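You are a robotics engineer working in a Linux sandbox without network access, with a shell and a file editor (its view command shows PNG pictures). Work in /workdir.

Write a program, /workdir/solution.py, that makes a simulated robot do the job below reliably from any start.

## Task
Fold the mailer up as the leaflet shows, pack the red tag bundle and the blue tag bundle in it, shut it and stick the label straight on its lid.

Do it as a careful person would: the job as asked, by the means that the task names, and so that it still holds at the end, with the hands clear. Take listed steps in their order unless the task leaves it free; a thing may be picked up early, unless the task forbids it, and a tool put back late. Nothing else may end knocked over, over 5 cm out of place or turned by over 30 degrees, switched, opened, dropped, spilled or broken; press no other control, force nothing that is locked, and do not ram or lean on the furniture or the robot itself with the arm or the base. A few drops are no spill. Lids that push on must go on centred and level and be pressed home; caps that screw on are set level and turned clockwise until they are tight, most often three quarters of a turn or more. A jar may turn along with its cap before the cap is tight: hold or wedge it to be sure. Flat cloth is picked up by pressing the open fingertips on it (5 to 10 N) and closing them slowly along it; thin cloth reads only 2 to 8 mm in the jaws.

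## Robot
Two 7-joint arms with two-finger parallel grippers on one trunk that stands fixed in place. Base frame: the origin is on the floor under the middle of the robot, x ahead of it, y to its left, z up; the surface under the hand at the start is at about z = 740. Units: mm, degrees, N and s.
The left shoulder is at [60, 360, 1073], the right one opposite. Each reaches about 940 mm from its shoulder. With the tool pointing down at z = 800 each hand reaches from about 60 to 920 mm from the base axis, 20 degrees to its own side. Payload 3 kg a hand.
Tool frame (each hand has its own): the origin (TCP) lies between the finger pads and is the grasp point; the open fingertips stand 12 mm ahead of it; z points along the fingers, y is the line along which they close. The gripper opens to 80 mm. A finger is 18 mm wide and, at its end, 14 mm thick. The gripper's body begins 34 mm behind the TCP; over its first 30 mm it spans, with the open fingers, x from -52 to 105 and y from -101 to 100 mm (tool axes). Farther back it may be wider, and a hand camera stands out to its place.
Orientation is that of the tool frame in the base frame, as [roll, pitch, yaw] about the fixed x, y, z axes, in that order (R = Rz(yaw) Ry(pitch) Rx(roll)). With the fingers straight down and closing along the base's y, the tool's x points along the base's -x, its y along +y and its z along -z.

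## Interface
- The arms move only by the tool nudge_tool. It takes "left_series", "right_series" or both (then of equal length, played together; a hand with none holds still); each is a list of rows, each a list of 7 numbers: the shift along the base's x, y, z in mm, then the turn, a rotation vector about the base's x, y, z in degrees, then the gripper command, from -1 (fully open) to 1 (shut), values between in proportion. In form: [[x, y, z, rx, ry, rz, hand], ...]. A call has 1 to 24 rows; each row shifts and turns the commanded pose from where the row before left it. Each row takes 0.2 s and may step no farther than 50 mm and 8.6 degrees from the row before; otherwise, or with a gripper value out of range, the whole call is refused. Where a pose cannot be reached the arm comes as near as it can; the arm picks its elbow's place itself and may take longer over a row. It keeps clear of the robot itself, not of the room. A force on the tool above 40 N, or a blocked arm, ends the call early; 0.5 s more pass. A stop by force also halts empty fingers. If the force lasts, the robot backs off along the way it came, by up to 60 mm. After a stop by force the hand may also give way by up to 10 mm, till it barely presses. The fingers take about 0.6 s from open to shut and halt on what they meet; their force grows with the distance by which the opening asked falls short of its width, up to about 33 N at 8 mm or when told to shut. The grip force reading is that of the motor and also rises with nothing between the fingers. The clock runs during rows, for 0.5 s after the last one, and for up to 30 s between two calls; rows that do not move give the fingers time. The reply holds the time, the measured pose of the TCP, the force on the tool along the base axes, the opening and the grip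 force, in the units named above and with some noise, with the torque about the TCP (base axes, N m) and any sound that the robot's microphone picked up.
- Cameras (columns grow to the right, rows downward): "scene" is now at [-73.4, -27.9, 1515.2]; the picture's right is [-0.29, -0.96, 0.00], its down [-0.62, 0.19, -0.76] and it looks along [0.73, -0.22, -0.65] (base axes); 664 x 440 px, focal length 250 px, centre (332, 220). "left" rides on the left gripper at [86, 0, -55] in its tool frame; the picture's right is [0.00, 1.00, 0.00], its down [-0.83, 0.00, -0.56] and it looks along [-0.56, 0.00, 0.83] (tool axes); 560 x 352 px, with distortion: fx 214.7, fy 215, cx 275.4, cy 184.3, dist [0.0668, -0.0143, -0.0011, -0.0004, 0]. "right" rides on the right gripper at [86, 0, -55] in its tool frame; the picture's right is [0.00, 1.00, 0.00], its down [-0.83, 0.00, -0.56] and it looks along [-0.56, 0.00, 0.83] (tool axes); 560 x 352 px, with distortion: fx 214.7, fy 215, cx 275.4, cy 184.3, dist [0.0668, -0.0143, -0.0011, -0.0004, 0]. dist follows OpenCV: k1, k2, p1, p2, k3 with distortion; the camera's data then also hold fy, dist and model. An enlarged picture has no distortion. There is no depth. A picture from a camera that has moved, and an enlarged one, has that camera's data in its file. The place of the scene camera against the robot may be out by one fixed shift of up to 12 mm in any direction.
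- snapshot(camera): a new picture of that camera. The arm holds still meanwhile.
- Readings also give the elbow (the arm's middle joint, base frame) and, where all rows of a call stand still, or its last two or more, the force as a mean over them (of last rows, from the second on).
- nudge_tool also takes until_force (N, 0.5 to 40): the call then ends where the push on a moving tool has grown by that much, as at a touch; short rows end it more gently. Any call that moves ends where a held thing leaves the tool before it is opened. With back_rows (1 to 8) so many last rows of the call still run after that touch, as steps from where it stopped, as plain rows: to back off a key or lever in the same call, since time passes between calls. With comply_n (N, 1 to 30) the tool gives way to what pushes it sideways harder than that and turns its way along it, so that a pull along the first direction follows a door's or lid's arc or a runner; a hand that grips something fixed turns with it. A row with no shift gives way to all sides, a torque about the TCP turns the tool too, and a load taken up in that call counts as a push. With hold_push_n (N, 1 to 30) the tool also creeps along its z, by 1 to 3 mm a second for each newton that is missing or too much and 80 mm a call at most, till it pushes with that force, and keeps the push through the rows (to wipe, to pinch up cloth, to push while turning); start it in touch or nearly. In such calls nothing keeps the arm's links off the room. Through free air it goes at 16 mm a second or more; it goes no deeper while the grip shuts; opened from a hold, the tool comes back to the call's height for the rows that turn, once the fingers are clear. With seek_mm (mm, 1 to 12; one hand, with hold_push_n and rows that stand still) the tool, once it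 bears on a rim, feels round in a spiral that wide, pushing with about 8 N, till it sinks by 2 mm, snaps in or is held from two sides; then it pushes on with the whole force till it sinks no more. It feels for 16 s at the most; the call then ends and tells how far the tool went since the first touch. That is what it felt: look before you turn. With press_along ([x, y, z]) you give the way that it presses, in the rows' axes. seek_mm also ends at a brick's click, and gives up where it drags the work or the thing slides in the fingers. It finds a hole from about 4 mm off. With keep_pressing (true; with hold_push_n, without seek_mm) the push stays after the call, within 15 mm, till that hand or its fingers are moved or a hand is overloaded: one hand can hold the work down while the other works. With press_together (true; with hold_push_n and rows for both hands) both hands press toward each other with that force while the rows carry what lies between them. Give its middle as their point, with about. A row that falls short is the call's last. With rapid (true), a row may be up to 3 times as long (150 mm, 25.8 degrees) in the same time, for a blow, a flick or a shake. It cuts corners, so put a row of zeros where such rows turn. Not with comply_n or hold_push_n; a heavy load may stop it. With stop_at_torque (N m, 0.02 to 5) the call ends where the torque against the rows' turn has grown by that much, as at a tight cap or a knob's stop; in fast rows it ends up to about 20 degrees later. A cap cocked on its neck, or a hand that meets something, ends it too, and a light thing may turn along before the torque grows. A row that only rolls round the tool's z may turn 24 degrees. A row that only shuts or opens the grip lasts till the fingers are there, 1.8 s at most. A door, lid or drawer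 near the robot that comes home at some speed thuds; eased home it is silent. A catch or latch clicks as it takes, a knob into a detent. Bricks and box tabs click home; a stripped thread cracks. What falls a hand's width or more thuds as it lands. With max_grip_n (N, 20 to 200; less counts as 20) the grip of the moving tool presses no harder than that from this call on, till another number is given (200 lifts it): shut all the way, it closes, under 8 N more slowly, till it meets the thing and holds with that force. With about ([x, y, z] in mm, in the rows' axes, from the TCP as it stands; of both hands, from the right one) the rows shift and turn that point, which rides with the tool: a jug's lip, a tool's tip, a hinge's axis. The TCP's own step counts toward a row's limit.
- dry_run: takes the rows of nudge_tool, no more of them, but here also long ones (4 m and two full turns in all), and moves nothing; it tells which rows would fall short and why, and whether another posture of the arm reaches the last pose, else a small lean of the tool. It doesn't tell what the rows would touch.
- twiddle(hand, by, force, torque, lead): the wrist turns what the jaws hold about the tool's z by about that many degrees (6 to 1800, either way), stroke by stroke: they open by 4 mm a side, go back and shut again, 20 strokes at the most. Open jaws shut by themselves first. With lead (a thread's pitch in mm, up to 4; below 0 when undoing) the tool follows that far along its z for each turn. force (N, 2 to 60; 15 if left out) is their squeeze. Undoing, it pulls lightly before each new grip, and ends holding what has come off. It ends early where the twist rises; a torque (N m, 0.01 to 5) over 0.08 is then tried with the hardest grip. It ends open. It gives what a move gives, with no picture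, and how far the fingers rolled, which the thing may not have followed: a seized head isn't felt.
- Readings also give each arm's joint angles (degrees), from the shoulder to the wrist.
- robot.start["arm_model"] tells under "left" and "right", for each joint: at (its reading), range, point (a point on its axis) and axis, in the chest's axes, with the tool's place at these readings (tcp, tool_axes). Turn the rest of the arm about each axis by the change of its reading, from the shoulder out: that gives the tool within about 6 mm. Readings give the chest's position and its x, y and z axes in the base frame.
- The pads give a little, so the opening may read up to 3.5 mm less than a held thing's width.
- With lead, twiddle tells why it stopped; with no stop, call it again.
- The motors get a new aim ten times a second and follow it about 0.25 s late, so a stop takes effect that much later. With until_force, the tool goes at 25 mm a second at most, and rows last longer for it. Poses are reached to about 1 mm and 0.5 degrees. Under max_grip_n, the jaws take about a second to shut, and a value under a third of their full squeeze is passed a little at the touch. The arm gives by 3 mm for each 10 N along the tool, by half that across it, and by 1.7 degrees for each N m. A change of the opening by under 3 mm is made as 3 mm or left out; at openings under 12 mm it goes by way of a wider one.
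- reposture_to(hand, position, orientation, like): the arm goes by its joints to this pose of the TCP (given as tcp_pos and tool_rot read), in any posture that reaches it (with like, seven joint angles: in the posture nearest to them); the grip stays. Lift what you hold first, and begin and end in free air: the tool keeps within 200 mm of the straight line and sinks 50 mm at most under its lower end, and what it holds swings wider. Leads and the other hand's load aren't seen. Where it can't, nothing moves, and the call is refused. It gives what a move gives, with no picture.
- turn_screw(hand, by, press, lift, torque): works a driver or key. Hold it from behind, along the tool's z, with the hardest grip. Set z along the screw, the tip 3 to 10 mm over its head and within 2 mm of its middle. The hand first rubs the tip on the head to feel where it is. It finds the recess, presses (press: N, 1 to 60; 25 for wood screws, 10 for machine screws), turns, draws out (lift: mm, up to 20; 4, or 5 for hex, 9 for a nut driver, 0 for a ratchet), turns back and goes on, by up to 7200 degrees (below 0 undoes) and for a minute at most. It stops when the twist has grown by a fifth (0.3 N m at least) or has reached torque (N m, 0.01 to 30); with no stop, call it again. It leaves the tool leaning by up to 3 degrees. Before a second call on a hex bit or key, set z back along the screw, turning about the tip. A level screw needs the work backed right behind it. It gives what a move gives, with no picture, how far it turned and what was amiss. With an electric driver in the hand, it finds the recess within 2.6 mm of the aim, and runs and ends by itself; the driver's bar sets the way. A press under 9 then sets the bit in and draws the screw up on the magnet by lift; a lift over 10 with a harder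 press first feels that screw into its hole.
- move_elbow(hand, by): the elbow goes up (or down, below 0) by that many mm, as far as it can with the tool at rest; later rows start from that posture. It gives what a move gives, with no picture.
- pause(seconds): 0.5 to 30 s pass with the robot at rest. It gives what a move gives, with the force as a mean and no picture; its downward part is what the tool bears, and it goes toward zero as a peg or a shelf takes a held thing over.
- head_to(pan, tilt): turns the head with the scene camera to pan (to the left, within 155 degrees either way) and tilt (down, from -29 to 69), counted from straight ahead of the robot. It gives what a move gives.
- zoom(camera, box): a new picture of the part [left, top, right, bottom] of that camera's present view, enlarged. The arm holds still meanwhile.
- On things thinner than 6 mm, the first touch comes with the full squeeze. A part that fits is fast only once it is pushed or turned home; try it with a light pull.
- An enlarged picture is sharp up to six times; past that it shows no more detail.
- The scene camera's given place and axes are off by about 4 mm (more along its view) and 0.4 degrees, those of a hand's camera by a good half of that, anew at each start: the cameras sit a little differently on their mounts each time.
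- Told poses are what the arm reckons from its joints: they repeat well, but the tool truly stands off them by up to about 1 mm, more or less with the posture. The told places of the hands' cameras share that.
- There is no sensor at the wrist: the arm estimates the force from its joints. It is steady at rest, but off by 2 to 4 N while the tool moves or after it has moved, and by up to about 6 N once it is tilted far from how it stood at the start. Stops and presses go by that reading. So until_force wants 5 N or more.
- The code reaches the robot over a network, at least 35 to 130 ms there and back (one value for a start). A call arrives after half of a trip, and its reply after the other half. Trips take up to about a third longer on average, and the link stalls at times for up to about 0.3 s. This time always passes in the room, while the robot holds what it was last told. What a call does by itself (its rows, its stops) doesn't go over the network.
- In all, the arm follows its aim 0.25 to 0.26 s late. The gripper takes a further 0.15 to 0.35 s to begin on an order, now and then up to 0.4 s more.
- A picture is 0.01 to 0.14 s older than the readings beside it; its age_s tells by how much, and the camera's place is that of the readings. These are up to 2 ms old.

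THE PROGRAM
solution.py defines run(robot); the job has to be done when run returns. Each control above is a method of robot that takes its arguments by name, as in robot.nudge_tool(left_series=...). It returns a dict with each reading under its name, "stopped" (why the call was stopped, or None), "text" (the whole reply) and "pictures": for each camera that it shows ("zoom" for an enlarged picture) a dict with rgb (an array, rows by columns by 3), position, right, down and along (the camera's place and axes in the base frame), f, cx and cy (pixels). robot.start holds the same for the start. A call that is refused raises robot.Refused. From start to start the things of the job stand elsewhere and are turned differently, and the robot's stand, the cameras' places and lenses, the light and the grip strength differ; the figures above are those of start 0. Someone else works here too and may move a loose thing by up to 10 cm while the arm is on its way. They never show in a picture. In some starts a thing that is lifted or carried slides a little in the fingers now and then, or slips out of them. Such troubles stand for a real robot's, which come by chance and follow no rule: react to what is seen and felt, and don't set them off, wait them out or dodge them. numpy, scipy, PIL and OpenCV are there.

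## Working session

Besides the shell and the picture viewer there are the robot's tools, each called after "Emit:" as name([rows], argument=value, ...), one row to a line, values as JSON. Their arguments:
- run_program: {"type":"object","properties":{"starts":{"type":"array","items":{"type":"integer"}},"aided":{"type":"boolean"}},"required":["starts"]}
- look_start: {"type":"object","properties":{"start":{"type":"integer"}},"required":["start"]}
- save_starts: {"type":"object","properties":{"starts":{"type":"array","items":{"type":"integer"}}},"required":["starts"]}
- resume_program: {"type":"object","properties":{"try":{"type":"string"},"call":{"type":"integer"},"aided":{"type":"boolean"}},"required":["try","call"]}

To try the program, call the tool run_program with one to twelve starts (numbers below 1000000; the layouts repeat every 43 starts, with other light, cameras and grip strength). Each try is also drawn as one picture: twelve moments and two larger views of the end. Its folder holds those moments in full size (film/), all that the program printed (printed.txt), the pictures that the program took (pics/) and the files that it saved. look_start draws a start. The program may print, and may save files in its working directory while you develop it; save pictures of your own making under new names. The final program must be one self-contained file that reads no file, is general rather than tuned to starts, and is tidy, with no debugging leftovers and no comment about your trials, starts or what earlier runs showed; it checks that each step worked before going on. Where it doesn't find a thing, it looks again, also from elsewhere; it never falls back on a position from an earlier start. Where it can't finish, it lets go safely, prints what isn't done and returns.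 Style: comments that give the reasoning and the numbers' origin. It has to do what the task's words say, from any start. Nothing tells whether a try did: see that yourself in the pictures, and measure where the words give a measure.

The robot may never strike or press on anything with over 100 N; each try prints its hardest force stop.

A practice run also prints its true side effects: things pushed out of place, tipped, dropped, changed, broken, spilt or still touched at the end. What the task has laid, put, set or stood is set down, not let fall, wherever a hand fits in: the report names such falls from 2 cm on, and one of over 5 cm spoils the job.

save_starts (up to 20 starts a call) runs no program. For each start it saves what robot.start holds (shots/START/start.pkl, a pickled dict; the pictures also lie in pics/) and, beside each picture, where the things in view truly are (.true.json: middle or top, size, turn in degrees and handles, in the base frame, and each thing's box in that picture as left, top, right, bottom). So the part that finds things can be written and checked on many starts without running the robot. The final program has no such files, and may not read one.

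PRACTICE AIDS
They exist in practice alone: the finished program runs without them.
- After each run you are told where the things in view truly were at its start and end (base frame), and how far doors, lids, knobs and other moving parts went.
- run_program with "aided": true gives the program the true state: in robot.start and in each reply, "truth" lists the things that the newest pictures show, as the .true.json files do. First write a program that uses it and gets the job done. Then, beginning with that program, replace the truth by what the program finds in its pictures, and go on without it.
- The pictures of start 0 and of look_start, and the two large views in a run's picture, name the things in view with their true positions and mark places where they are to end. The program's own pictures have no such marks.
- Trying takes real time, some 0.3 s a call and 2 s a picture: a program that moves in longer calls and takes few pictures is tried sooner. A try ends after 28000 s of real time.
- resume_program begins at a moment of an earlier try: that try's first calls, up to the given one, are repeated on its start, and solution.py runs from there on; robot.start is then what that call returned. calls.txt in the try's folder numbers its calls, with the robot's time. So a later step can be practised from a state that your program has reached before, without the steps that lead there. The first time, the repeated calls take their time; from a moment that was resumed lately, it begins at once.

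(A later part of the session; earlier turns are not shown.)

Emit:
run_program(starts=[6,34,26,27], aided=true)

```text
start 6: the program ran to its end; ended at 630 s after 317 calls; force stops 5, the hardest at 48 N; side effects: order box lid is still touched; order box flap is still touched; picture: runs/127_start6/film.png
truly, at the start (base frame, mm): mailer middle [514.0, -87.0, 741.0], turned 114.0 degrees; red tag bundle middle [412.0, 217.0, 748.0], turned 177.0 degrees; mailer inside top [510.0, -89.0, 743.0], turned 114.0 degrees; blue tag bundle middle [592.0, 102.0, 748.0], turned 129.0 degrees; label middle [405.0, -515.0, 815.0], turned -73.0 degrees; label feeder middle [444.0, -503.0, 777.0], turned -73.0 degrees; mailer left inner wall middle [588.0, -251.0, 741.0], turned to 0.0 degrees (shut 90.0, open 0.0); mailer left wall top middle [575.0, -223.0, 741.0], turned to 0.0 degrees (shut 90.0, open 0.0); mailer left back ear middle [485.0, -219.0, 741.0], turned to 0.0 degrees (shut 90.0, open 0.0); mailer left outer wall middle [562.0, -194.0, 741.0], turned to -0.0 degrees (shut 90.0, open 0.0); mailer right front ear middle [544.0, 45.0, 741.0], turned to -0.0 degrees (shut 90.0, open 0.0); mailer left lid wing middle [405.0, -243.0, 741.0], turned to 0.0 degrees (shut 90.0, open 0.0); mailer right inner wall middle [440.0, 77.0, 741.0], turned to 0.0 degrees (shut 90.0, open 0.0); mailer right wall top middle [453.0, 49.0, 741.0], turned to 0.0 degrees (shut 90.0, open 0.0); mailer right outer wall middle [466.0, 20.0, 741.0], turned to -0.0 degrees (shut 90.0, open 0.0); mailer left front ear middle [633.0, -153.0, 741.0], turned to -0.0 degrees (shut 90.0, open 0.0)
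truly, at the end (base frame, mm): mailer middle [537.0, -110.0, 742.0], turned -131.0 degrees; red tag bundle middle [560.0, -89.0, 752.0], turned 138.0 degrees; mailer inside top [540.0, -113.0, 743.0], turned -131.0 degrees; blue tag bundle middle [520.0, -134.0, 752.0], turned 138.0 degrees; label middle [405.0, -515.0, 815.0], turned -73.0 degrees; mailer tuck flap middle [541.0, -113.0, 871.0], turned to 138.4 degrees (shut 90.0, open 0.0); mailer left wall top middle [593.0, -46.0, 799.0], turned to 88.6 degrees (shut 90.0, open 0.0); mailer lid middle [562.0, -132.0, 847.0], turned to 22.6 degrees (shut 90.0, open 0.0); mailer left outer wall middle [595.0, -43.0, 770.0], turned to 89.5 degrees (shut 90.0, open 0.0); mailer left back ear middle [616.0, -65.0, 768.0], turned to 89.5 degrees (shut 90.0, open 0.0); mailer left inner wall middle [590.0, -49.0, 771.0], turned to 90.7 degrees (shut 90.0, open 0.0); mailer left lid wing middle [598.0, -61.0, 839.0], turned to 90.4 degrees (shut 90.0, open 0.0); mailer left front ear middle [570.0, -26.0, 769.0], turned to 89.5 degrees (shut 90.0, open 0.0); mailer right lid wing middle [494.0, -183.0, 840.0], turned to 71.2 degrees (shut 90.0, open 0.0); mailer back wall middle [578.0, -145.0, 770.0], turned to 90.4 degrees (shut 90.0, open 0.0); mailer front wall middle [496.0, -75.0, 770.0], turned to 89.8 degrees (shut 90.0, open 0.0)
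truly, parts that move: mailer left inner wall turns from 90 (shut) to 0 (open) degrees: 0 at the start, 0 to 109.1 on the way, 90.7 at the end; mailer left wall top turns from 90 (shut) to 0 (open) degrees: 0 at the start, 0 to 99.3 on the way, 88.6 at the end; mailer left back ear turns from 90 (shut) to 0 (open) degrees: 0 at the start, -1.1 to 132.2 on the way, 89.5 at the end; mailer left outer wall turns from 90 (shut) to 0 (open) degrees: -0 at the start, -0 to 90.4 on the way, 89.5 at the end; mailer right front ear turns from 90 (shut) to 0 (open) degrees: -0 at the start, -71.6 to 143 on the way, 89.5 at the end; mailer left lid wing turns from 90 (shut) to 0 (open) degrees: 0 at the start, -1.5 to 161.5 on the way, 90.4 at the end; mailer right inner wall turns from 90 (shut) to 0 (open) degrees: 0 at the start, 0 to 109.4 on the way, 91.1 at the end; mailer right wall top turns from 90 (shut) to 0 (open) degrees: 0 at the start, -0.1 to 97.7 on the way, 95 at the end
   !180 ['stopped in row 12 (right hand): the held thing left the tool; the commanded pose is now the measured one']
   !224 ['stopped in row 5 (left hand): the held thing left the tool; the commanded pose is now the measured one']
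   !226 ['stopped in row 9 (left hand): the force on the tool passed its limit at 40 N (the readings are from after the stop); the']
   !227 ['stopped in row 3 (left hand): the force on the tool passed its limit at 40 N (the readings are from after the stop); the']
   !229 ['stopped in row 12 (left hand): the held thing left the tool; the commanded pose is now the measured one']
   !312 ['stopped in row 4 (right hand): the force on the tool passed its limit at 48 N (the readings are from after the stop); th']
   !313 ['stopped in row 4 (right hand): the force on the tool passed its limit at 45 N (the readings are from after the stop); th']
   !314 ['stopped in row 5 (right hand): the force on the tool passed its limit at 44 N (the readings are from after the stop); th']
TROUBLE 314 the right hand stopped: stopped in row 5 (right hand): the force on the tool passed its limit at 44 N (the readings are from after the stop); the commanded pose is now the measured one [('shut', 1344)]
left [-96.6   0.   63.1] [1.3 0.4 2.9] 75.9 [   4.   55.   30.   87.   17.   51. -112.]
right [ -4.  -18.7 124.1] [-2.8 -0.9  7.9] 37.8 [ 45.  19. -16. 135.  12.  12. -37.]

start 34: the program ran to its end; ended at 628 s after 291 calls; force stops 0; side effects: none; picture: runs/127_start34/film.png
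truly, at the start (base frame, mm): mailer middle [488.0, -69.0, 741.0], turned -65.0 degrees; red tag bundle middle [451.0, 339.0, 748.0], turned 71.0 degrees; mailer inside top [492.0, -68.0, 743.0], turned -65.0 degrees; blue tag bundle middle [739.0, 232.0, 748.0], turned 16.0 degrees; label middle [650.0, -268.0, 815.0], turned -83.0 degrees; label feeder middle [690.0, -263.0, 777.0], turned -83.0 degrees; mailer left lid wing middle [597.0, 88.0, 741.0], turned to 0.0 degrees (shut 90.0, open 0.0); mailer right inner wall middle [564.0, -233.0, 741.0], turned to 0.0 degrees (shut 90.0, open 0.0); mailer left back ear middle [517.0, 63.0, 741.0], turned to 0.0 degrees (shut 90.0, open 0.0); mailer right wall top middle [550.0, -205.0, 741.0], turned to 0.0 degrees (shut 90.0, open 0.0); mailer left inner wall middle [413.0, 94.0, 741.0], turned to 0.0 degrees (shut 90.0, open 0.0); mailer right outer wall middle [537.0, -176.0, 741.0], turned to -0.0 degrees (shut 90.0, open 0.0); mailer left wall top middle [426.0, 66.0, 741.0], turned to 0.0 degrees (shut 90.0, open 0.0); mailer right back ear middle [607.0, -134.0, 741.0], turned to 0.0 degrees (shut 90.0, open 0.0); mailer left outer wall middle [439.0, 37.0, 741.0], turned to -0.0 degrees (shut 90.0, open 0.0); head plate middle [540.0, 497.0, 758.0], turned 0.0 degrees
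truly, at the end (base frame, mm): mailer middle [599.0, 7.0, 741.0], turned -110.0 degrees; red tag bundle middle [610.0, 36.0, 751.0], turned 160.0 degrees; mailer inside top [603.0, 6.0, 743.0], turned -110.0 degrees; blue tag bundle middle [588.0, -22.0, 751.0], turned -21.0 degrees; label middle [592.0, -11.0, 798.0], turned -109.0 degrees; mailer right wall top middle [571.0, -73.0, 799.0], turned to 90.1 degrees (shut 90.0, open 0.0); mailer lid middle [600.0, 7.0, 796.0], turned to 91.5 degrees (shut 90.0, open 0.0); mailer right lid wing middle [574.0, -66.0, 775.0], turned to 88.9 degrees (shut 90.0, open 0.0); mailer right inner wall middle [572.0, -70.0, 771.0], turned to 89.2 degrees (shut 90.0, open 0.0); mailer right outer wall middle [569.0, -76.0, 770.0], turned to 89.5 degrees (shut 90.0, open 0.0); mailer right front ear middle [542.0, -63.0, 769.0], turned to 89.5 degrees (shut 90.0, open 0.0); mailer right back ear middle [599.0, -83.0, 768.0], turned to 89.5 degrees (shut 90.0, open 0.0); mailer tuck flap middle [551.0, 24.0, 769.0], turned to 88.0 degrees (shut 90.0, open 0.0); mailer front wall middle [548.0, 25.0, 770.0], turned to 89.4 degrees (shut 90.0, open 0.0); mailer back wall middle [650.0, -11.0, 770.0], turned to 91.0 degrees (shut 90.0, open 0.0); mailer left wall top middle [628.0, 87.0, 799.0], turned to 89.7 degrees (shut 90.0, open 0.0)
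truly, parts that move: mailer left lid wing turns from 90 (shut) to 0 (open) degrees: 0 at the start, -1.4 to 161.8 on the way, 89.2 at the end; mailer right inner wall turns from 90 (shut) to 0 (open) degrees: 0 at the start, 0 to 101 on the way, 89.2 at the end; mailer left back ear turns from 90 (shut) to 0 (open) degrees: 0 at the start, -1.1 to 130.8 on the way, 89.5 at the end; mailer right wall top turns from 90 (shut) to 0 (open) degrees: 0 at the start, -0.1 to 98.8 on the way, 90.1 at the end; mailer left inner wall turns from 90 (shut) to 0 (open) degrees: 0 at the start, 0 to 99.1 on the way, 89.5 at the end; mailer right outer wall turns from 90 (shut) to 0 (open) degrees: -0 at the start, -0 to 90.4 on the way, 89.5 at the end; mailer left wall top turns from 90 (shut) to 0 (open) degrees: 0 at the start, 0 to 99.4 on the way, 89.7 at the end; mailer right back ear turns from 90 (shut) to 0 (open) degrees: 0 at the start, -6.7 to 126.1 on the way, 89.5 at the end
END lid 91.5 label 19.6,-1.7,0.0 [796.0, 800.0]

start 26: the program ran to its end; ended at 724 s after 361 calls; force stops 0; side effects: none; picture: runs/127_start26/film.png
truly, at the start (base frame, mm): mailer middle [698.0, -137.0, 741.0], turned 88.0 degrees; red tag bundle middle [575.0, 274.0, 748.0], turned -75.0 degrees; mailer inside top [694.0, -136.0, 743.0], turned 88.0 degrees; blue tag bundle middle [555.0, 92.0, 748.0], turned -35.0 degrees; label middle [488.0, -504.0, 815.0], turned -115.0 degrees; mailer left inner wall middle [691.0, -317.0, 741.0], turned to 0.0 degrees (shut 90.0, open 0.0); label feeder middle [525.0, -521.0, 777.0], turned -115.0 degrees; mailer left back ear middle [613.0, -242.0, 741.0], turned to 0.0 degrees (shut 90.0, open 0.0); mailer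 left wall top middle [692.0, -285.0, 741.0], turned to 0.0 degrees (shut 90.0, open 0.0); mailer right inner wall middle [705.0, 43.0, 741.0], turned to 0.0 degrees (shut 90.0, open 0.0); mailer left outer wall middle [693.0, -253.0, 741.0], turned to -0.0 degrees (shut 90.0, open 0.0); mailer left lid wing middle [530.0, -228.0, 741.0], turned to 0.0 degrees (shut 90.0, open 0.0); mailer right back ear middle [621.0, -25.0, 741.0], turned to 0.0 degrees (shut 90.0, open 0.0); mailer right wall top middle [704.0, 12.0, 741.0], turned to 0.0 degrees (shut 90.0, open 0.0); mailer right lid wing middle [538.0, -32.0, 741.0], turned to 0.0 degrees (shut 90.0, open 0.0); mailer right outer wall middle [703.0, -20.0, 741.0], turned to -0.0 degrees (shut 90.0, open 0.0)
truly, at the end (base frame, mm): mailer middle [592.0, -60.0, 741.0], turned -107.0 degrees; red tag bundle middle [604.0, -30.0, 751.0], turned -17.0 degrees; mailer inside top [596.0, -61.0, 743.0], turned -107.0 degrees; blue tag bundle middle [585.0, -90.0, 751.0], turned -18.0 degrees; label middle [588.0, -82.0, 799.0], turned -106.0 degrees; mailer right wall top middle [568.0, -141.0, 799.0], turned to 89.4 degrees (shut 90.0, open 0.0); mailer lid middle [593.0, -60.0, 796.0], turned to 91.5 degrees (shut 90.0, open 0.0); mailer right lid wing middle [571.0, -134.0, 775.0], turned to 88.9 degrees (shut 90.0, open 0.0); mailer right inner wall middle [569.0, -138.0, 771.0], turned to 89.8 degrees (shut 90.0, open 0.0); mailer right outer wall middle [567.0, -144.0, 770.0], turned to 89.5 degrees (shut 90.0, open 0.0); mailer right front ear middle [539.0, -132.0, 769.0], turned to 89.5 degrees (shut 90.0, open 0.0); mailer right back ear middle [597.0, -150.0, 768.0], turned to 89.5 degrees (shut 90.0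, open 0.0); mailer back wall middle [644.0, -75.0, 770.0], turned to 91.0 degrees (shut 90.0, open 0.0); mailer tuck flap middle [543.0, -45.0, 769.0], turned to 88.0 degrees (shut 90.0, open 0.0); mailer front wall middle [540.0, -44.0, 770.0], turned to 89.3 degrees (shut 90.0, open 0.0); mailer left wall top middle [617.0, 22.0, 799.0], turned to 90.1 degrees (shut 90.0, open 0.0)
truly, parts that move: mailer left inner wall turns from 90 (shut) to 0 (open) degrees: 0 at the start, 0 to 98.7 on the way, 89.2 at the end; mailer left back ear turns from 90 (shut) to 0 (open) degrees: 0 at the start, -1.3 to 132.6 on the way, 89.5 at the end; mailer left wall top turns from 90 (shut) to 0 (open) degrees: 0 at the start, 0 to 99.3 on the way, 90.1 at the end; mailer right inner wall turns from 90 (shut) to 0 (open) degrees: 0 at the start, 0 to 103.1 on the way, 89.8 at the end; mailer left outer wall turns from 90 (shut) to 0 (open) degrees: -0 at the start, -0.1 to 90.4 on the way, 89.5 at the end; mailer left lid wing turns from 90 (shut) to 0 (open) degrees: 0 at the start, -1.4 to 160.4 on the way, 88.9 at the end; mailer right back ear turns from 90 (shut) to 0 (open) degrees: 0 at the start, -6.8 to 131.5 on the way, 89.5 at the end; mailer right wall top turns from 90 (shut) to 0 (open) degrees: 0 at the start, -0.1 to 94.4 on the way, 89.4 at the end
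   !16 ['stopped in row 14 (left hand): the held thing left the tool; the commanded pose is now the measured one']
   !327 ['stopped in row 13 (right hand): the held thing left the tool; the commanded pose is now the measured one']
END lid 91.5 label 22.5,1.5,0.5 [797.0, 800.0]

start 27: the program ran to its end; ended at 688 s after 350 calls; force stops 1, the hardest at 40 N; side effects: none; picture: runs/127_start27/film.png
truly, at the start (base frame, mm): mailer middle [488.0, -134.0, 741.0], turned 76.0 degrees; red tag bundle middle [499.0, 140.0, 748.0], turned 61.0 degrees; mailer inside top [484.0, -133.0, 743.0], turned 76.0 degrees; blue tag bundle middle [663.0, 161.0, 748.0], turned -44.0 degrees; label middle [439.0, -499.0, 815.0], turned -62.0 degrees; mailer left outer wall middle [459.0, -248.0, 741.0], turned to -0.0 degrees (shut 90.0, open 0.0); mailer left wall top middle [451.0, -279.0, 741.0], turned to 0.0 degrees (shut 90.0, open 0.0); mailer left inner wall middle [443.0, -309.0, 741.0], turned to 0.0 degrees (shut 90.0, open 0.0); mailer left front ear middle [539.0, -260.0, 741.0], turned to -0.0 degrees (shut 90.0, open 0.0); mailer left back ear middle [382.0, -219.0, 741.0], turned to 0.0 degrees (shut 90.0, open 0.0); mailer front wall middle [567.0, -155.0, 741.0], turned to 0.0 degrees (shut 90.0, open 0.0); label feeder middle [475.0, -480.0, 777.0], turned -62.0 degrees; mailer back wall middle [408.0, -114.0, 741.0], turned to -0.0 degrees (shut 90.0, open 0.0); mailer left lid wing middle [304.0, -188.0, 741.0], turned to 0.0 degrees (shut 90.0, open 0.0); mailer right inner wall middle [533.0, 40.0, 741.0], turned to 0.0 degrees (shut 90.0, open 0.0); mailer right wall top middle [525.0, 10.0, 741.0], turned to 0.0 degrees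 (shut 90.0, open 0.0)
truly, at the end (base frame, mm): mailer middle [455.0, -56.0, 741.0], turned -109.0 degrees; red tag bundle middle [468.0, -29.0, 751.0], turned 161.0 degrees; mailer inside top [459.0, -57.0, 743.0], turned -109.0 degrees; blue tag bundle middle [449.0, -86.0, 751.0], turned -19.0 degrees; label middle [446.0, -76.0, 798.0], turned -109.0 degrees; mailer right wall top middle [428.0, -137.0, 799.0], turned to 90.1 degrees (shut 90.0, open 0.0); mailer lid middle [456.0, -56.0, 796.0], turned to 91.5 degrees (shut 90.0, open 0.0); mailer right lid wing middle [431.0, -129.0, 775.0], turned to 88.9 degrees (shut 90.0, open 0.0); mailer right inner wall middle [429.0, -133.0, 771.0], turned to 89.2 degrees (shut 90.0, open 0.0); mailer right outer wall middle [427.0, -140.0, 770.0], turned to 89.5 degrees (shut 90.0, open 0.0); mailer tuck flap middle [407.0, -39.0, 769.0], turned to 88.0 degrees (shut 90.0, open 0.0); mailer back wall middle [506.0, -73.0, 770.0], turned to 91.0 degrees (shut 90.0, open 0.0); mailer front wall middle [404.0, -38.0, 770.0], turned to 89.4 degrees (shut 90.0, open 0.0); mailer left wall top middle [483.0, 25.0, 799.0], turned to 90.1 degrees (shut 90.0, open 0.0); mailer left lid wing middle [481.0, 17.0, 775.0], turned to 89.7 degrees (shut 90.0, open 0.0); mailer left inner wall middle [482.0, 21.0, 771.0], turned to 89.2 degrees (shut 90.0, open 0.0)
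truly, parts that move: mailer left outer wall turns from 90 (shut) to 0 (open) degrees: -0 at the start, -0 to 90.4 on the way, 89.5 at the end; mailer left wall top turns from 90 (shut) to 0 (open) degrees: 0 at the start, 0 to 99.4 on the way, 90.1 at the end; mailer left inner wall turns from 90 (shut) to 0 (open) degrees: 0 at the start, 0 to 98.5 on the way, 89.2 at the end; mailer left front ear turns from 90 (shut) to 0 (open) degrees: -0 at the start, -69.6 to 151.4 on the way, 89.5 at the end; mailer left back ear turns from 90 (shut) to 0 (open) degrees: 0 at the start, -1.1 to 131.7 on the way, 89.5 at the end; mailer front wall turns from 90 (shut) to 0 (open) degrees: 0 at the start, 0 to 160.4 on the way, 89.4 at the end; mailer back wall turns from 90 (shut) to 0 (open) degrees: -0 at the start, -0 to 91.3 on the way, 91 at the end; mailer left lid wing turns from 90 (shut) to 0 (open) degrees: 0 at the start, -1.3 to 160.7 on the way, 89.7 at the end
   !35 ['stopped in row 15 (right hand): the force on the tool passed its limit at 40 N (the readings are from after the stop); t']
   !178 ['stopped in row 5 (right hand): the held thing left the tool; the commanded pose is now the measured one']
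   !222 ['stopped in row 5 (left hand): the held thing left the tool; the commanded pose is now the measured one']
   !316 ['stopped in row 13 (right hand): the held thing left the tool; the commanded pose is now the measured one']
END lid 91.5 label 22.1,-3.5,-1.5 [796.0, 800.0]
```

```bash
cd /workdir; ls; wc -l src/*; cat src/a_geometry.py src/b_card.py
```

```text
__pycache__
dev
pics
runs
shots
solution.py
src
start0
t.png
t0.png
t1.png
t2.png
tab.py
   76 src/a_geometry.py
  100 src/b_card.py
  257 src/c_vision.py
  216 src/d_robot.py
  606 src/e_job.py
  176 src/f_finish.py
 1431 total
import contextlib
import math

import cv2
import numpy as np
from scipy import ndimage, optimize
from scipy.spatial.transform import Rotation

TABLE = 740.0       # height of the table top in the base frame
TOP_THICKNESS = 30.0
X, Y, Z = np.eye(3)


class Trouble(Exception):
    """A step did not work; the message says what was seen or felt."""


# ------------------------------------------------------------------ geometry

def cos(deg):
    return np.cos(np.radians(deg))


def sin(deg):
    return np.sin(np.radians(deg))


def wrap(deg, period=360):
    return (deg + period / 2) % period - period / 2


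def heading(deg):
    return np.array([cos(deg), sin(deg), 0.0])


def turn(axis, deg):
    return Rotation.from_rotvec(np.asarray(axis) * np.radians(deg) / np.linalg.norm(axis)).as_matrix()


def steps(start, end, most):
    """Even steps of at most `most`, without the start and with the end."""
    return np.linspace(start, end, max(1, math.ceil(abs(end - start) / most - 1e-6)) + 1)[1:]


class Frame:
    """A place on the table. Calling it turns its own coordinates (z above the table) into base ones."""

    def __init__(self, x, y, yaw):
        self.x, self.y, self.yaw = float(x), float(y), float(yaw)
        self.origin = np.array([x, y, TABLE])
        self.axes = np.array([heading(yaw), heading(yaw + 90), Z]).T

    def __call__(self, x, y, z=0.0):
        return self.origin + self.way(x, y, z)

    def way(self, x, y, z=0.0):
        return self.axes @ np.array([x, y, z], float)

    def to_base(self, points):
        return self.origin + points @ self.axes.T

    def to_own(self, points):
        return (points - self.origin) @ self.axes

    def toward(self, other, share):
        x, y, _ = self.origin + (other.origin - self.origin) * share
        return Frame(x, y, self.yaw + wrap(other.yaw - self.yaw) * share)

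    def gap(self, other, radius=100):
        """How far a point that far from the middle moves, at most, between the two places."""
        return np.linalg.norm(other.origin - self.origin) + radius * abs(np.radians(wrap(other.yaw - self.yaw)))

    def __str__(self):
        return f'({self.x:.1f}, {self.y:.1f}) turned {wrap(self.yaw):.1f}'


# ------------------------------------------------------------------ the mailer's shape
# Own axes: origin in the middle of the floor panel, x to the right, y toward the lid.
# All sizes are measured on top views of the flat blank.

HALF_CARD = 1.25    # half the card's thickness; creases lie this high above the table
DEPTH = 54.0        # from the middle to the front and back creases
WIDTH = 88.3        # from the middle to the side creases
WALL = 57.0         # height of the walls
LID = 104.6         # from the lid's crease to the tuck flap's
RIM = WALL + HALF_CARD


def oblong(x0, x1, y0, y1):
    return [(x0, y0), (x1, y0), (x1, y1), (x0, y1)]


def list_panels():
    """name: (parent, a point on the crease, the axis it folds up about, outline in the flat blank)."""
    ear = [(85, 57.5), (131.5, 57.5), (135.5, 61), (135.5, 94), (111, 108), (85, 109.5)]
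    wing = [(77, 114), (88, 115.5), (100, 124), (111, 138), (125.5, 158), (125.5, 192.5), (77, 210)]
    tuck = [(-72.5, 215.6), (72.5, 215.6), (72.5, 252), (58, 267), (-58, 267), (-72.5, 252)]
    panels = {'floor': (None, (0, 0), X, oblong(-WIDTH, WIDTH, -DEPTH, DEPTH)),
              'front': ('floor', (0, -DEPTH), -X, oblong(-85, 85, -111, -DEPTH)),
              'back': ('floor', (0, DEPTH), X, oblong(-85, 85, DEPTH, 111)),
              'lid': ('back', (0, 111), X, oblong(-77.5, 77.5, 111, 215.6)),
              'tuck': ('lid', (0, 215.6), X, tuck)}
    for side, s in (('right', 1), ('left', -1)):
        for name, parent, x, outline in (
                ('front ear', 'front', 85, [(x, -y) for x, y in ear]),
                ('back ear', 'back', 85, ear),
                ('wing', 'lid', 77, wing),
                ('outer', 'floor', WIDTH, oblong(WIDTH, 145.3, -55.7, 55.7)),
                ('top', side + ' outer', 145.3, oblong(145.3, 152, -52, 52)),
                ('inner', side + ' top', 152, [(152, -52), (209, -49), (209, 49), (152, 52)])):
            panels[f'{side} {name}'] = (parent, (s * x, 0), -s * Y, [(s * u, v) for u, v in outline])
    return panels


PANELS = list_panels()


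def panel_poses(folds):
    """One 4 x 4 matrix for each panel, from the flat blank to the mailer folded by these angles."""
    poses = {None: np.eye(4)}
    for name, (parent, point, axis, _) in PANELS.items():
        poses[name] = poses[parent]
        if folds.get(name):
            crease, fold = np.array([*point, HALF_CARD]), np.eye(4)
            fold[:3, :3] = turn(axis, folds[name])
            fold[:3, 3] = crease - fold[:3, :3] @ crease
            poses[name] = poses[parent] @ fold
    return np.array([poses[name] for name in PANELS])


class Shape:
    """Flat faces and points along their borders, each riding on one part (a panel) of a thing."""

    def __init__(self, outlines, heights, poses):
        self.poses, self.faces = poses, []
        border, inside = [], []
        for part, outline in enumerate(np.array(o, float) for o in outlines):
            for z in heights:
                self.faces.append((part, np.c_[outline, np.full(len(outline), z)]))
                for a, b in zip(outline, np.roll(outline, -1, 0)):
                    count = max(1, int(np.linalg.norm(b - a) / 5))
                    along = (b - a) / np.linalg.norm(b - a)
                    border += [(part, *(a + (b - a) * (k + .5) / count), z, *along, 0) for k in range(count)]
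            low, high = outline.min(0) + 5, outline.max(0) - 5
            inside += [(part, x, y, max(heights))
                       for x in np.linspace(low[0], high[0], int((high - low)[0] / 20) + 2)
                       for y in np.linspace(low[1], high[1], int((high - low)[1] / 20) + 2)
                       if cv2.pointPolygonTest(outline.astype(np.float32), (x, y), True) > 3]
        self.border, self.inside = np.array(border), np.array(inside)

    def place(self, rows, frame, folds):
        """Base coordinates of rows of (part, x, y, z)."""
        poses = self.poses(folds)[rows[:, 0].astype(int)]
        return frame.to_base(np.einsum('nij,nj->ni', poses[:, :3, :3], rows[:, 1:4]) + poses[:, :3, 3])

    def polygons(self, frame, folds):
        poses = self.poses(folds)
        return [frame.to_base(face @ poses[part, :3, :3].T + poses[part, :3, 3]) for part, face in self.faces]


MAILER = Shape([panel[3] for panel in PANELS.values()], (0, 2 * HALF_CARD), panel_poses)


def level_pose(folds):
    """Pose of a flat face at the height folds['z'], tipped about its y axis by folds['tip']."""
    pose = np.eye(4)
    pose[:3, :3], pose[2, 3] = turn(Y, folds.get('tip', 0)), folds['z']
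    return pose[None]


BUNDLE = Shape([oblong(-46, 46, -19.5, 19.5)], (0,), level_pose)    # the top tag
LABEL = Shape([oblong(-30, 30, -42.5, 42.5)], (0,), level_pose)     # its text reads upright from -y
BUNDLE_HEIGHT = 17.0
FEEDER_HEIGHT = 75.0
```

```bash
cd /workdir; cat src/c_vision.py
```

```text
# ------------------------------------------------------------------ seeing

class View:
    """A picture, its camera and what its colours say."""

    def __init__(self, data, mount=np.zeros(6)):
        self.data, self.mount = data, mount
        self.height, self.width = data['rgb'].shape[:2]
        self.rgb = cv2.GaussianBlur(data['rgb'].astype(np.float32), (0, 0), .7)
        r, g, b = np.moveaxis(self.rgb + 6, 2, 0)      # the 6 quiets the grain in dark places
        # Log ratios to green do not change with the light's strength. Typical (red, blue): table (-0.33, -0.27),
        # card (0.2, -0.33), red tags (1.1, 0.1), blue tags (-0.4, 0.42), paper (0.02, -0.03).
        red, blue = np.log(r / g), np.log(b / g)
        self.value = self.rgb.max(2)
        green = (red < -.12) & (blue < 0) & (self.value > 30)
        if green.mean() > .02:      # the well-lit part of the table tells the camera's colour cast
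            green &= g >= np.median(g[green])
            red, blue = red - np.median(red[green]) - .33, blue - np.median(blue[green]) - .27
        self.table = (red < -.09) & (blue < -.07) & (blue > -.57) & (self.value > 15)
        self.green = self.table & (red + blue < -.3)      # the room's walls are a paler green
        self.card = (red > .02) & (red < .7) & (blue < -.16) & (self.value > 25)
        self.red = (red > .55) & (blue > -.2)
        self.blue = (blue > .24) & (red < -.05) & (self.value > 45)
        self.paper = (abs(red - .04) < .18) & (abs(blue) < .15) & (self.value > 85)
        self.warmth = r - g
        # In a hand's picture the fingers, which mirror the table's green, reach up to row 241.
        self.clear = np.ones_like(self.table)
        self.clear[238:] = data.get('dist') is None

    def camera(self, mount=None):
        """Place and axes of the camera, set right by `mount`: a shift and a turn (degrees) in its own axes."""
        mount = self.mount if mount is None else mount
        axes = np.array([self.data[k] for k in ('right', 'down', 'along')], float)
        return (self.data['position'] + mount[:3] @ axes,
                Rotation.from_rotvec(np.radians(mount[3:])).as_matrix() @ axes)

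    def project(self, points, mount=None):
        """Pixels of base points; those behind or far beside the camera land well outside the picture."""
        place, axes = self.camera(mount)
        x, y, z = np.moveaxis((points - place) @ axes.T, -1, 0)
        x, y = x / np.maximum(z, 1), y / np.maximum(z, 1)
        if self.data.get('dist') is not None:
            k1, k2, p1, p2, k3 = self.data['dist']
            r2 = np.minimum(x * x + y * y, 3)
            scale = 1 + r2 * (k1 + r2 * (k2 + r2 * k3))
            cx, cy = np.clip(x, -2, 2), np.clip(y, -2, 2)
            x, y = (x * scale + 2 * p1 * cx * cy + p2 * (r2 + 2 * cx * cx),
                    y * scale + 2 * p2 * cx * cy + p1 * (r2 + 2 * cy * cy))
        f = self.data['f']
        return np.stack([self.data['cx'] + f * x, self.data['cy'] + self.data.get('fy', f) * y], -1)

    @staticmethod
    def sample(image, pixels):
        return ndimage.map_coordinates(image.astype(np.float32), [pixels[..., 1], pixels[..., 0]], order=1)

    def cover(self, polygons):
        """The pixels that these faces cover."""
        mask = np.zeros((self.height, self.width), np.uint8)
        for polygon in polygons:
            rim = np.concatenate([np.linspace(a, b, 4, endpoint=False) for a, b in zip(polygon, np.roll(polygon, -1, 0))])
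            cv2.fillPoly(mask, [np.round(np.clip(self.project(rim), -2e4, 2e4) * 16).astype(np.int32)], 1, shift=4)
        return mask

    def from_above(self, image, z=0.0):
        """The image as it lies on the level z above the table, on the grid MAP."""
        return self.sample(image, self.project(MAP + Z * z))


CELL = 3.0          # mm; about one pixel of the scene camera on the table
MAP = np.stack([*np.meshgrid(np.arange(150, 1100, CELL), np.arange(-750, 700, CELL), indexing='ij')], -1)
MAP = np.dstack([MAP, np.full(MAP.shape[:2], TABLE)])


def search(view, score, shape, folds, guess, reach, swing):
    """The place within `reach` mm and `swing` degrees of the guess where the shape covers most of `score`."""
    points = shape.place(shape.inside, Frame(0, 0, 0), folds) - Z * TABLE
    while reach > 3:
        shifts = np.linspace(-reach, reach, 2 * int(np.clip(reach / 22, 4, 20)) + 1)
        shifts = np.array([(guess.x + x, guess.y + y, TABLE) for x in shifts for y in shifts])
        turns = np.linspace(-swing, swing, 2 * int(np.clip(swing / 10, 3, 18)) + 1)
        means = np.array([view.sample(score, view.project(
            shifts[:, None] + points @ Frame(0, 0, guess.yaw + a).axes.T)).mean(1) for a in turns])
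        # Near-equal places are averaged, because the points keep off the border and so leave some play.
        a, k = np.unravel_index(means.argmax(), means.shape)
        close = np.argwhere(means >= means.max() - .002)
        close = close[(abs(close[:, 0] - a) <= 2) & (np.linalg.norm(shifts[close[:, 1]] - shifts[k], axis=1) < 25)]
        guess = Frame(*shifts[close[:, 1], :2].mean(0), guess.yaw + turns[close[:, 0]].mean())
        reach, swing = 1.2 * (shifts[1, 1] - shifts[0, 1]), 1.2 * (turns[1] - turns[0])
    return guess, means.max()


def match_border(view, shape, frame, folds, colours, reach):
    """Pair the shape's outline in the picture with steps from the thing's colour to its ground's.

    Gives the border rows that found a step within `reach` pixels, the step's pixel and the way across it.
    """
    thing, ground, contrast = colours(view)
    rows = shape.border
    pixels = view.project(shape.place(rows, frame, folds))
    along = view.project(shape.place(np.c_[rows[:, 0], rows[:, 1:4] + rows[:, 4:]], frame, folds)) - pixels
    across = along[:, ::-1] * (1, -1) / np.maximum(np.linalg.norm(along, axis=1), 1e-6)[:, None]
    cover = view.cover(shape.polygons(frame, folds))
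    ahead, behind = view.sample(cover, pixels + 1.6 * across), view.sample(cover, pixels - 1.6 * across)
    across *= np.sign(behind - ahead)[:, None]
    keep = (abs(ahead - behind) > .6) & (abs(pixels - (view.width / 2, view.height / 2)) <
                                         (view.width / 2 - 6, view.height / 2 - 6)).all(1)
    rows, pixels, across = rows[keep], pixels[keep], across[keep]
    offsets = np.arange(-reach - 5, reach + 5.1, .5)
    line = pixels[:, None] + offsets[:, None] * across[:, None]
    thing, ground, contrast = (view.sample(image, line) for image in (thing, ground, contrast))
    # At each offset: the thing 2 to 5 pixels inward, its ground as far outward, and the level midway between.
    count = len(offsets) - 20
    inward = lambda a: np.mean([a[:, k:k + count] for k in range(0, 7, 2)], 0)
    outward = lambda a: np.mean([a[:, k:k + count] for k in range(14, 21, 2)], 0)
    level = contrast[:, 10:-10] - (inward(contrast) + outward(contrast)) / 2
    good = (inward(thing) > .6) & (outward(ground) > .6)
    crossing = good[:, :-1] & (level[:, :-1] > 0) & (level[:, 1:] <= 0)
    offsets = offsets[10:-11] + .5 * level[:, :-1] / np.maximum(level[:, :-1] - level[:, 1:], 1e-6)
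    nearest = np.where(crossing, abs(offsets), np.inf).argmin(1)
    offsets, found = offsets[np.arange(len(rows)), nearest], crossing.any(1)
    return rows[found], (pixels + offsets[:, None] * across)[found], across[found]


def card_on_table(view):
    return view.card, view.table, view.warmth


class Fit:
    """A shape laid on its outline in some views.

    `loose` gives, for each fold to be measured along with the place, how many degrees its guess may be off.
    With `mounts` (one camera name for each view) those cameras' mounting errors are solved for too.
    """

    def __init__(self, views, shape, frame, folds=None, loose=None, colours=card_on_table,
                 reaches=(12, 6, 3, 2), mounts=()):
        folds, loose, names = folds or {}, loose or {}, sorted(set(mounts))
        start = np.array([frame.x, frame.y, frame.yaw, *(folds[k] for k in loose), *np.zeros(6 * len(names))])
        # A hand camera is said to be off by about 2 mm and 0.25 degrees.
        spread = np.array([30, 30, 15, *loose.values(), *[2, 2, 3, .25, .25, .25] * len(names)])

        def unpack(state):
            self.frame = Frame(*state[:3])
            self.folds = {**folds, **dict(zip(loose, state[3:]))}
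            self.mounts = dict(zip(names, state[3 + len(loose):].reshape(-1, 6)))
            for view, name in zip(views, mounts):
                view.mount = self.mounts[name]

        def misses(state):
            unpack(state)
            return np.concatenate([
                ((view.project(shape.place(rows, self.frame, self.folds)) - pixels) * across).sum(1)
                for view, (rows, pixels, across) in zip(views, pairs)])

        state = start
        for reach in reaches:
            unpack(state)
            pairs = [match_border(view, shape, self.frame, self.folds, colours, reach) for view in views]
            # Neighbouring points err alike, so each counts for less than its half pixel of scatter suggests.
            state = optimize.least_squares(
                lambda s: np.r_[misses(s) / 2, (s - start) / spread], state,
                loss='soft_l1', f_scale=reach / 8, x_scale=spread, max_nfev=12).x
        close = abs(misses(state)) < 1.2
        parts = np.concatenate([rows[:, 0] for rows, _, _ in pairs]).astype(int)
        self.support = int(close.sum())
        self.seen = dict(zip(PANELS, np.bincount(parts[close], minlength=len(PANELS))))
        # The share of the thing's surface where the ground shows instead: near zero if the fit is right.
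        inside = shape.place(shape.inside, self.frame, self.folds)
        self.bare = max(view.sample(colours(view)[1] & view.clear, view.project(inside)).mean() for view in views)


def patches(mask):
    """(frame, length, width) of each patch of a mask on the grid MAP; the frame's x runs along the length."""
    mask = cv2.morphologyEx(mask.astype(np.uint8), cv2.MORPH_CLOSE, np.ones((5, 5), np.uint8))   # closes over print
    mask = cv2.morphologyEx(mask, cv2.MORPH_OPEN, cv2.getStructuringElement(cv2.MORPH_ELLIPSE, (7, 7)))  # drops glints
    labels, count = ndimage.label(mask)
    for k in range(1, count + 1):
        (x, y), (a, b), yaw = cv2.minAreaRect(MAP[labels == k][:, :2].astype(np.float32))
        yield Frame(x, y, yaw + 90 * (b > a)), max(a, b) + CELL, min(a, b) + CELL


def see_edge(view):
    """x of the table's front edge, which runs square to the robot; None if too little of it shows."""
    green = view.from_above(view.green) > .5
    other = (view.from_above(np.ones_like(view.green)) > .5) & ~green
    # Every place votes that has 24 mm of green beyond it and as much of something else before it.
    begins = np.all([np.roll(green, -k, 0) & np.roll(other, k + 1, 0) for k in range(8)], 0)
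    votes = (begins & (abs(MAP[..., 1]) < 550))[8:-8].sum(1)
    x = MAP[8:-8, 0, 0] - CELL / 2
    peak = np.convolve(votes, np.ones(5), 'same').argmax()
    near = abs(x - x[peak]) < 7
    if votes[near].sum() < 80:
        return None
    # From in front, the green begins at the foot of the top's front face.
    x, place = np.average(x[near], weights=votes[near]), view.camera()[0]
    return x + max(x - place[0], 0) * TOP_THICKNESS / (place[2] - TABLE)


def see_leaflet(view, edge):
    """x of the nearest point of the leaflet, the one white patch much larger than the label; or infinity."""
    before_robot = (MAP[..., 0] > edge + 100) & (abs(MAP[..., 1]) < 320)
    labels, count = ndimage.label(ndimage.binary_opening((view.from_above(view.paper) > .5) & before_robot, np.ones((3, 3))))
    return min([np.inf, *(MAP[labels == k][:, 0].min() for k in range(1, count + 1)
                          if (labels == k).sum() * CELL ** 2 > 12000)])


def see_bundles(view, colour, edge):
    """Frames of the patches on the table that have a bundle's colour and size, the likeliest first."""
    found = [(abs(length - 92) + abs(width - 39), frame) for frame, length, width
             in patches(view.from_above(getattr(view, colour), BUNDLE_HEIGHT) > .5)
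             if 60 < length < 112 and 25 < width < 56 and frame.x > edge - 20]
    return [fit_bundle(view, colour, frame, BUNDLE_HEIGHT).frame for _, frame in sorted(found, key=lambda f: f[0])]


def fit_bundle(view, colour, frame, z, loose=None):
    mask = getattr(view, colour)
    channel = view.rgb[..., 0 if colour == 'red' else 2]
    return Fit([view], BUNDLE, frame, {'z': z, 'tip': 0}, loose,
               lambda v: (mask, ~mask, channel - v.rgb[..., 1]), (12, 6, 3))


def fit_label(view, frame, z):
    return Fit([view], LABEL, frame, {'z': z}, None,
               lambda v: (v.paper, ~v.paper, v.rgb.min(2)), (12, 8, 4, 2))


def see_label(view):
    """Frame of the label, with its free end toward -y; or None. It is the white patch on a near-black block."""
    value, table, paper = (view.from_above(image, FEEDER_HEIGHT) for image in (view.value, view.table, view.paper))
    best, most = None, .55
    for frame, length, width in patches(paper > .5):
        if not (62 < length < 112 and 45 < width < 100):       # the feeder's shiny peeling edge may widen it
            continue
        near = np.linalg.norm(MAP[..., :2] - frame.origin[:2], axis=-1) < 110
        dark = (value[near] < .4 * np.median(value[near & (paper > .5)])) & (table[near] < .5)
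        for yaw in range(-150, -29, 3):     # the feeder faces whoever works here
            guess = Frame(frame.x, frame.y, yaw)
            x, y, _ = guess.to_own(MAP[near]).T
            # The block's top shows beside the label's fixed half and beyond that end.
            top = (abs(x) < 54) & (abs(y - 42) < 45) & ((abs(x) > 33) | (y > 46))
            share = dark[top].mean() * (1 + paper[near][(abs(x) < 30) & (abs(y) < 42)].mean()) / 2
            if share > most:
                best, most = guess, share
    return best and fit_label(view, best, FEEDER_HEIGHT).frame


def see_blank(view, edge):
    """Fit of the flat blank, wherever it lies on the table; or None."""
    # The floor is as brown as the card, so what lies before the edge counts neither for nor against a place.
    rim = [(edge, y) for y in np.linspace(-900, 900, 25)] + [(1500, 900), (1500, -900)]
    top = view.cover([np.array([(x, y, TABLE) for x, y in rim])])
    score = view.card * top - view.table.astype(float)
    frame, share = search(view, score, MAILER, {}, Frame(edge + 190, -50, 0), 380, 180)
    fit = Fit([view], MAILER, frame)
    return fit if share > .4 and fit.support > 120 and fit.bare < .04 else None
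```

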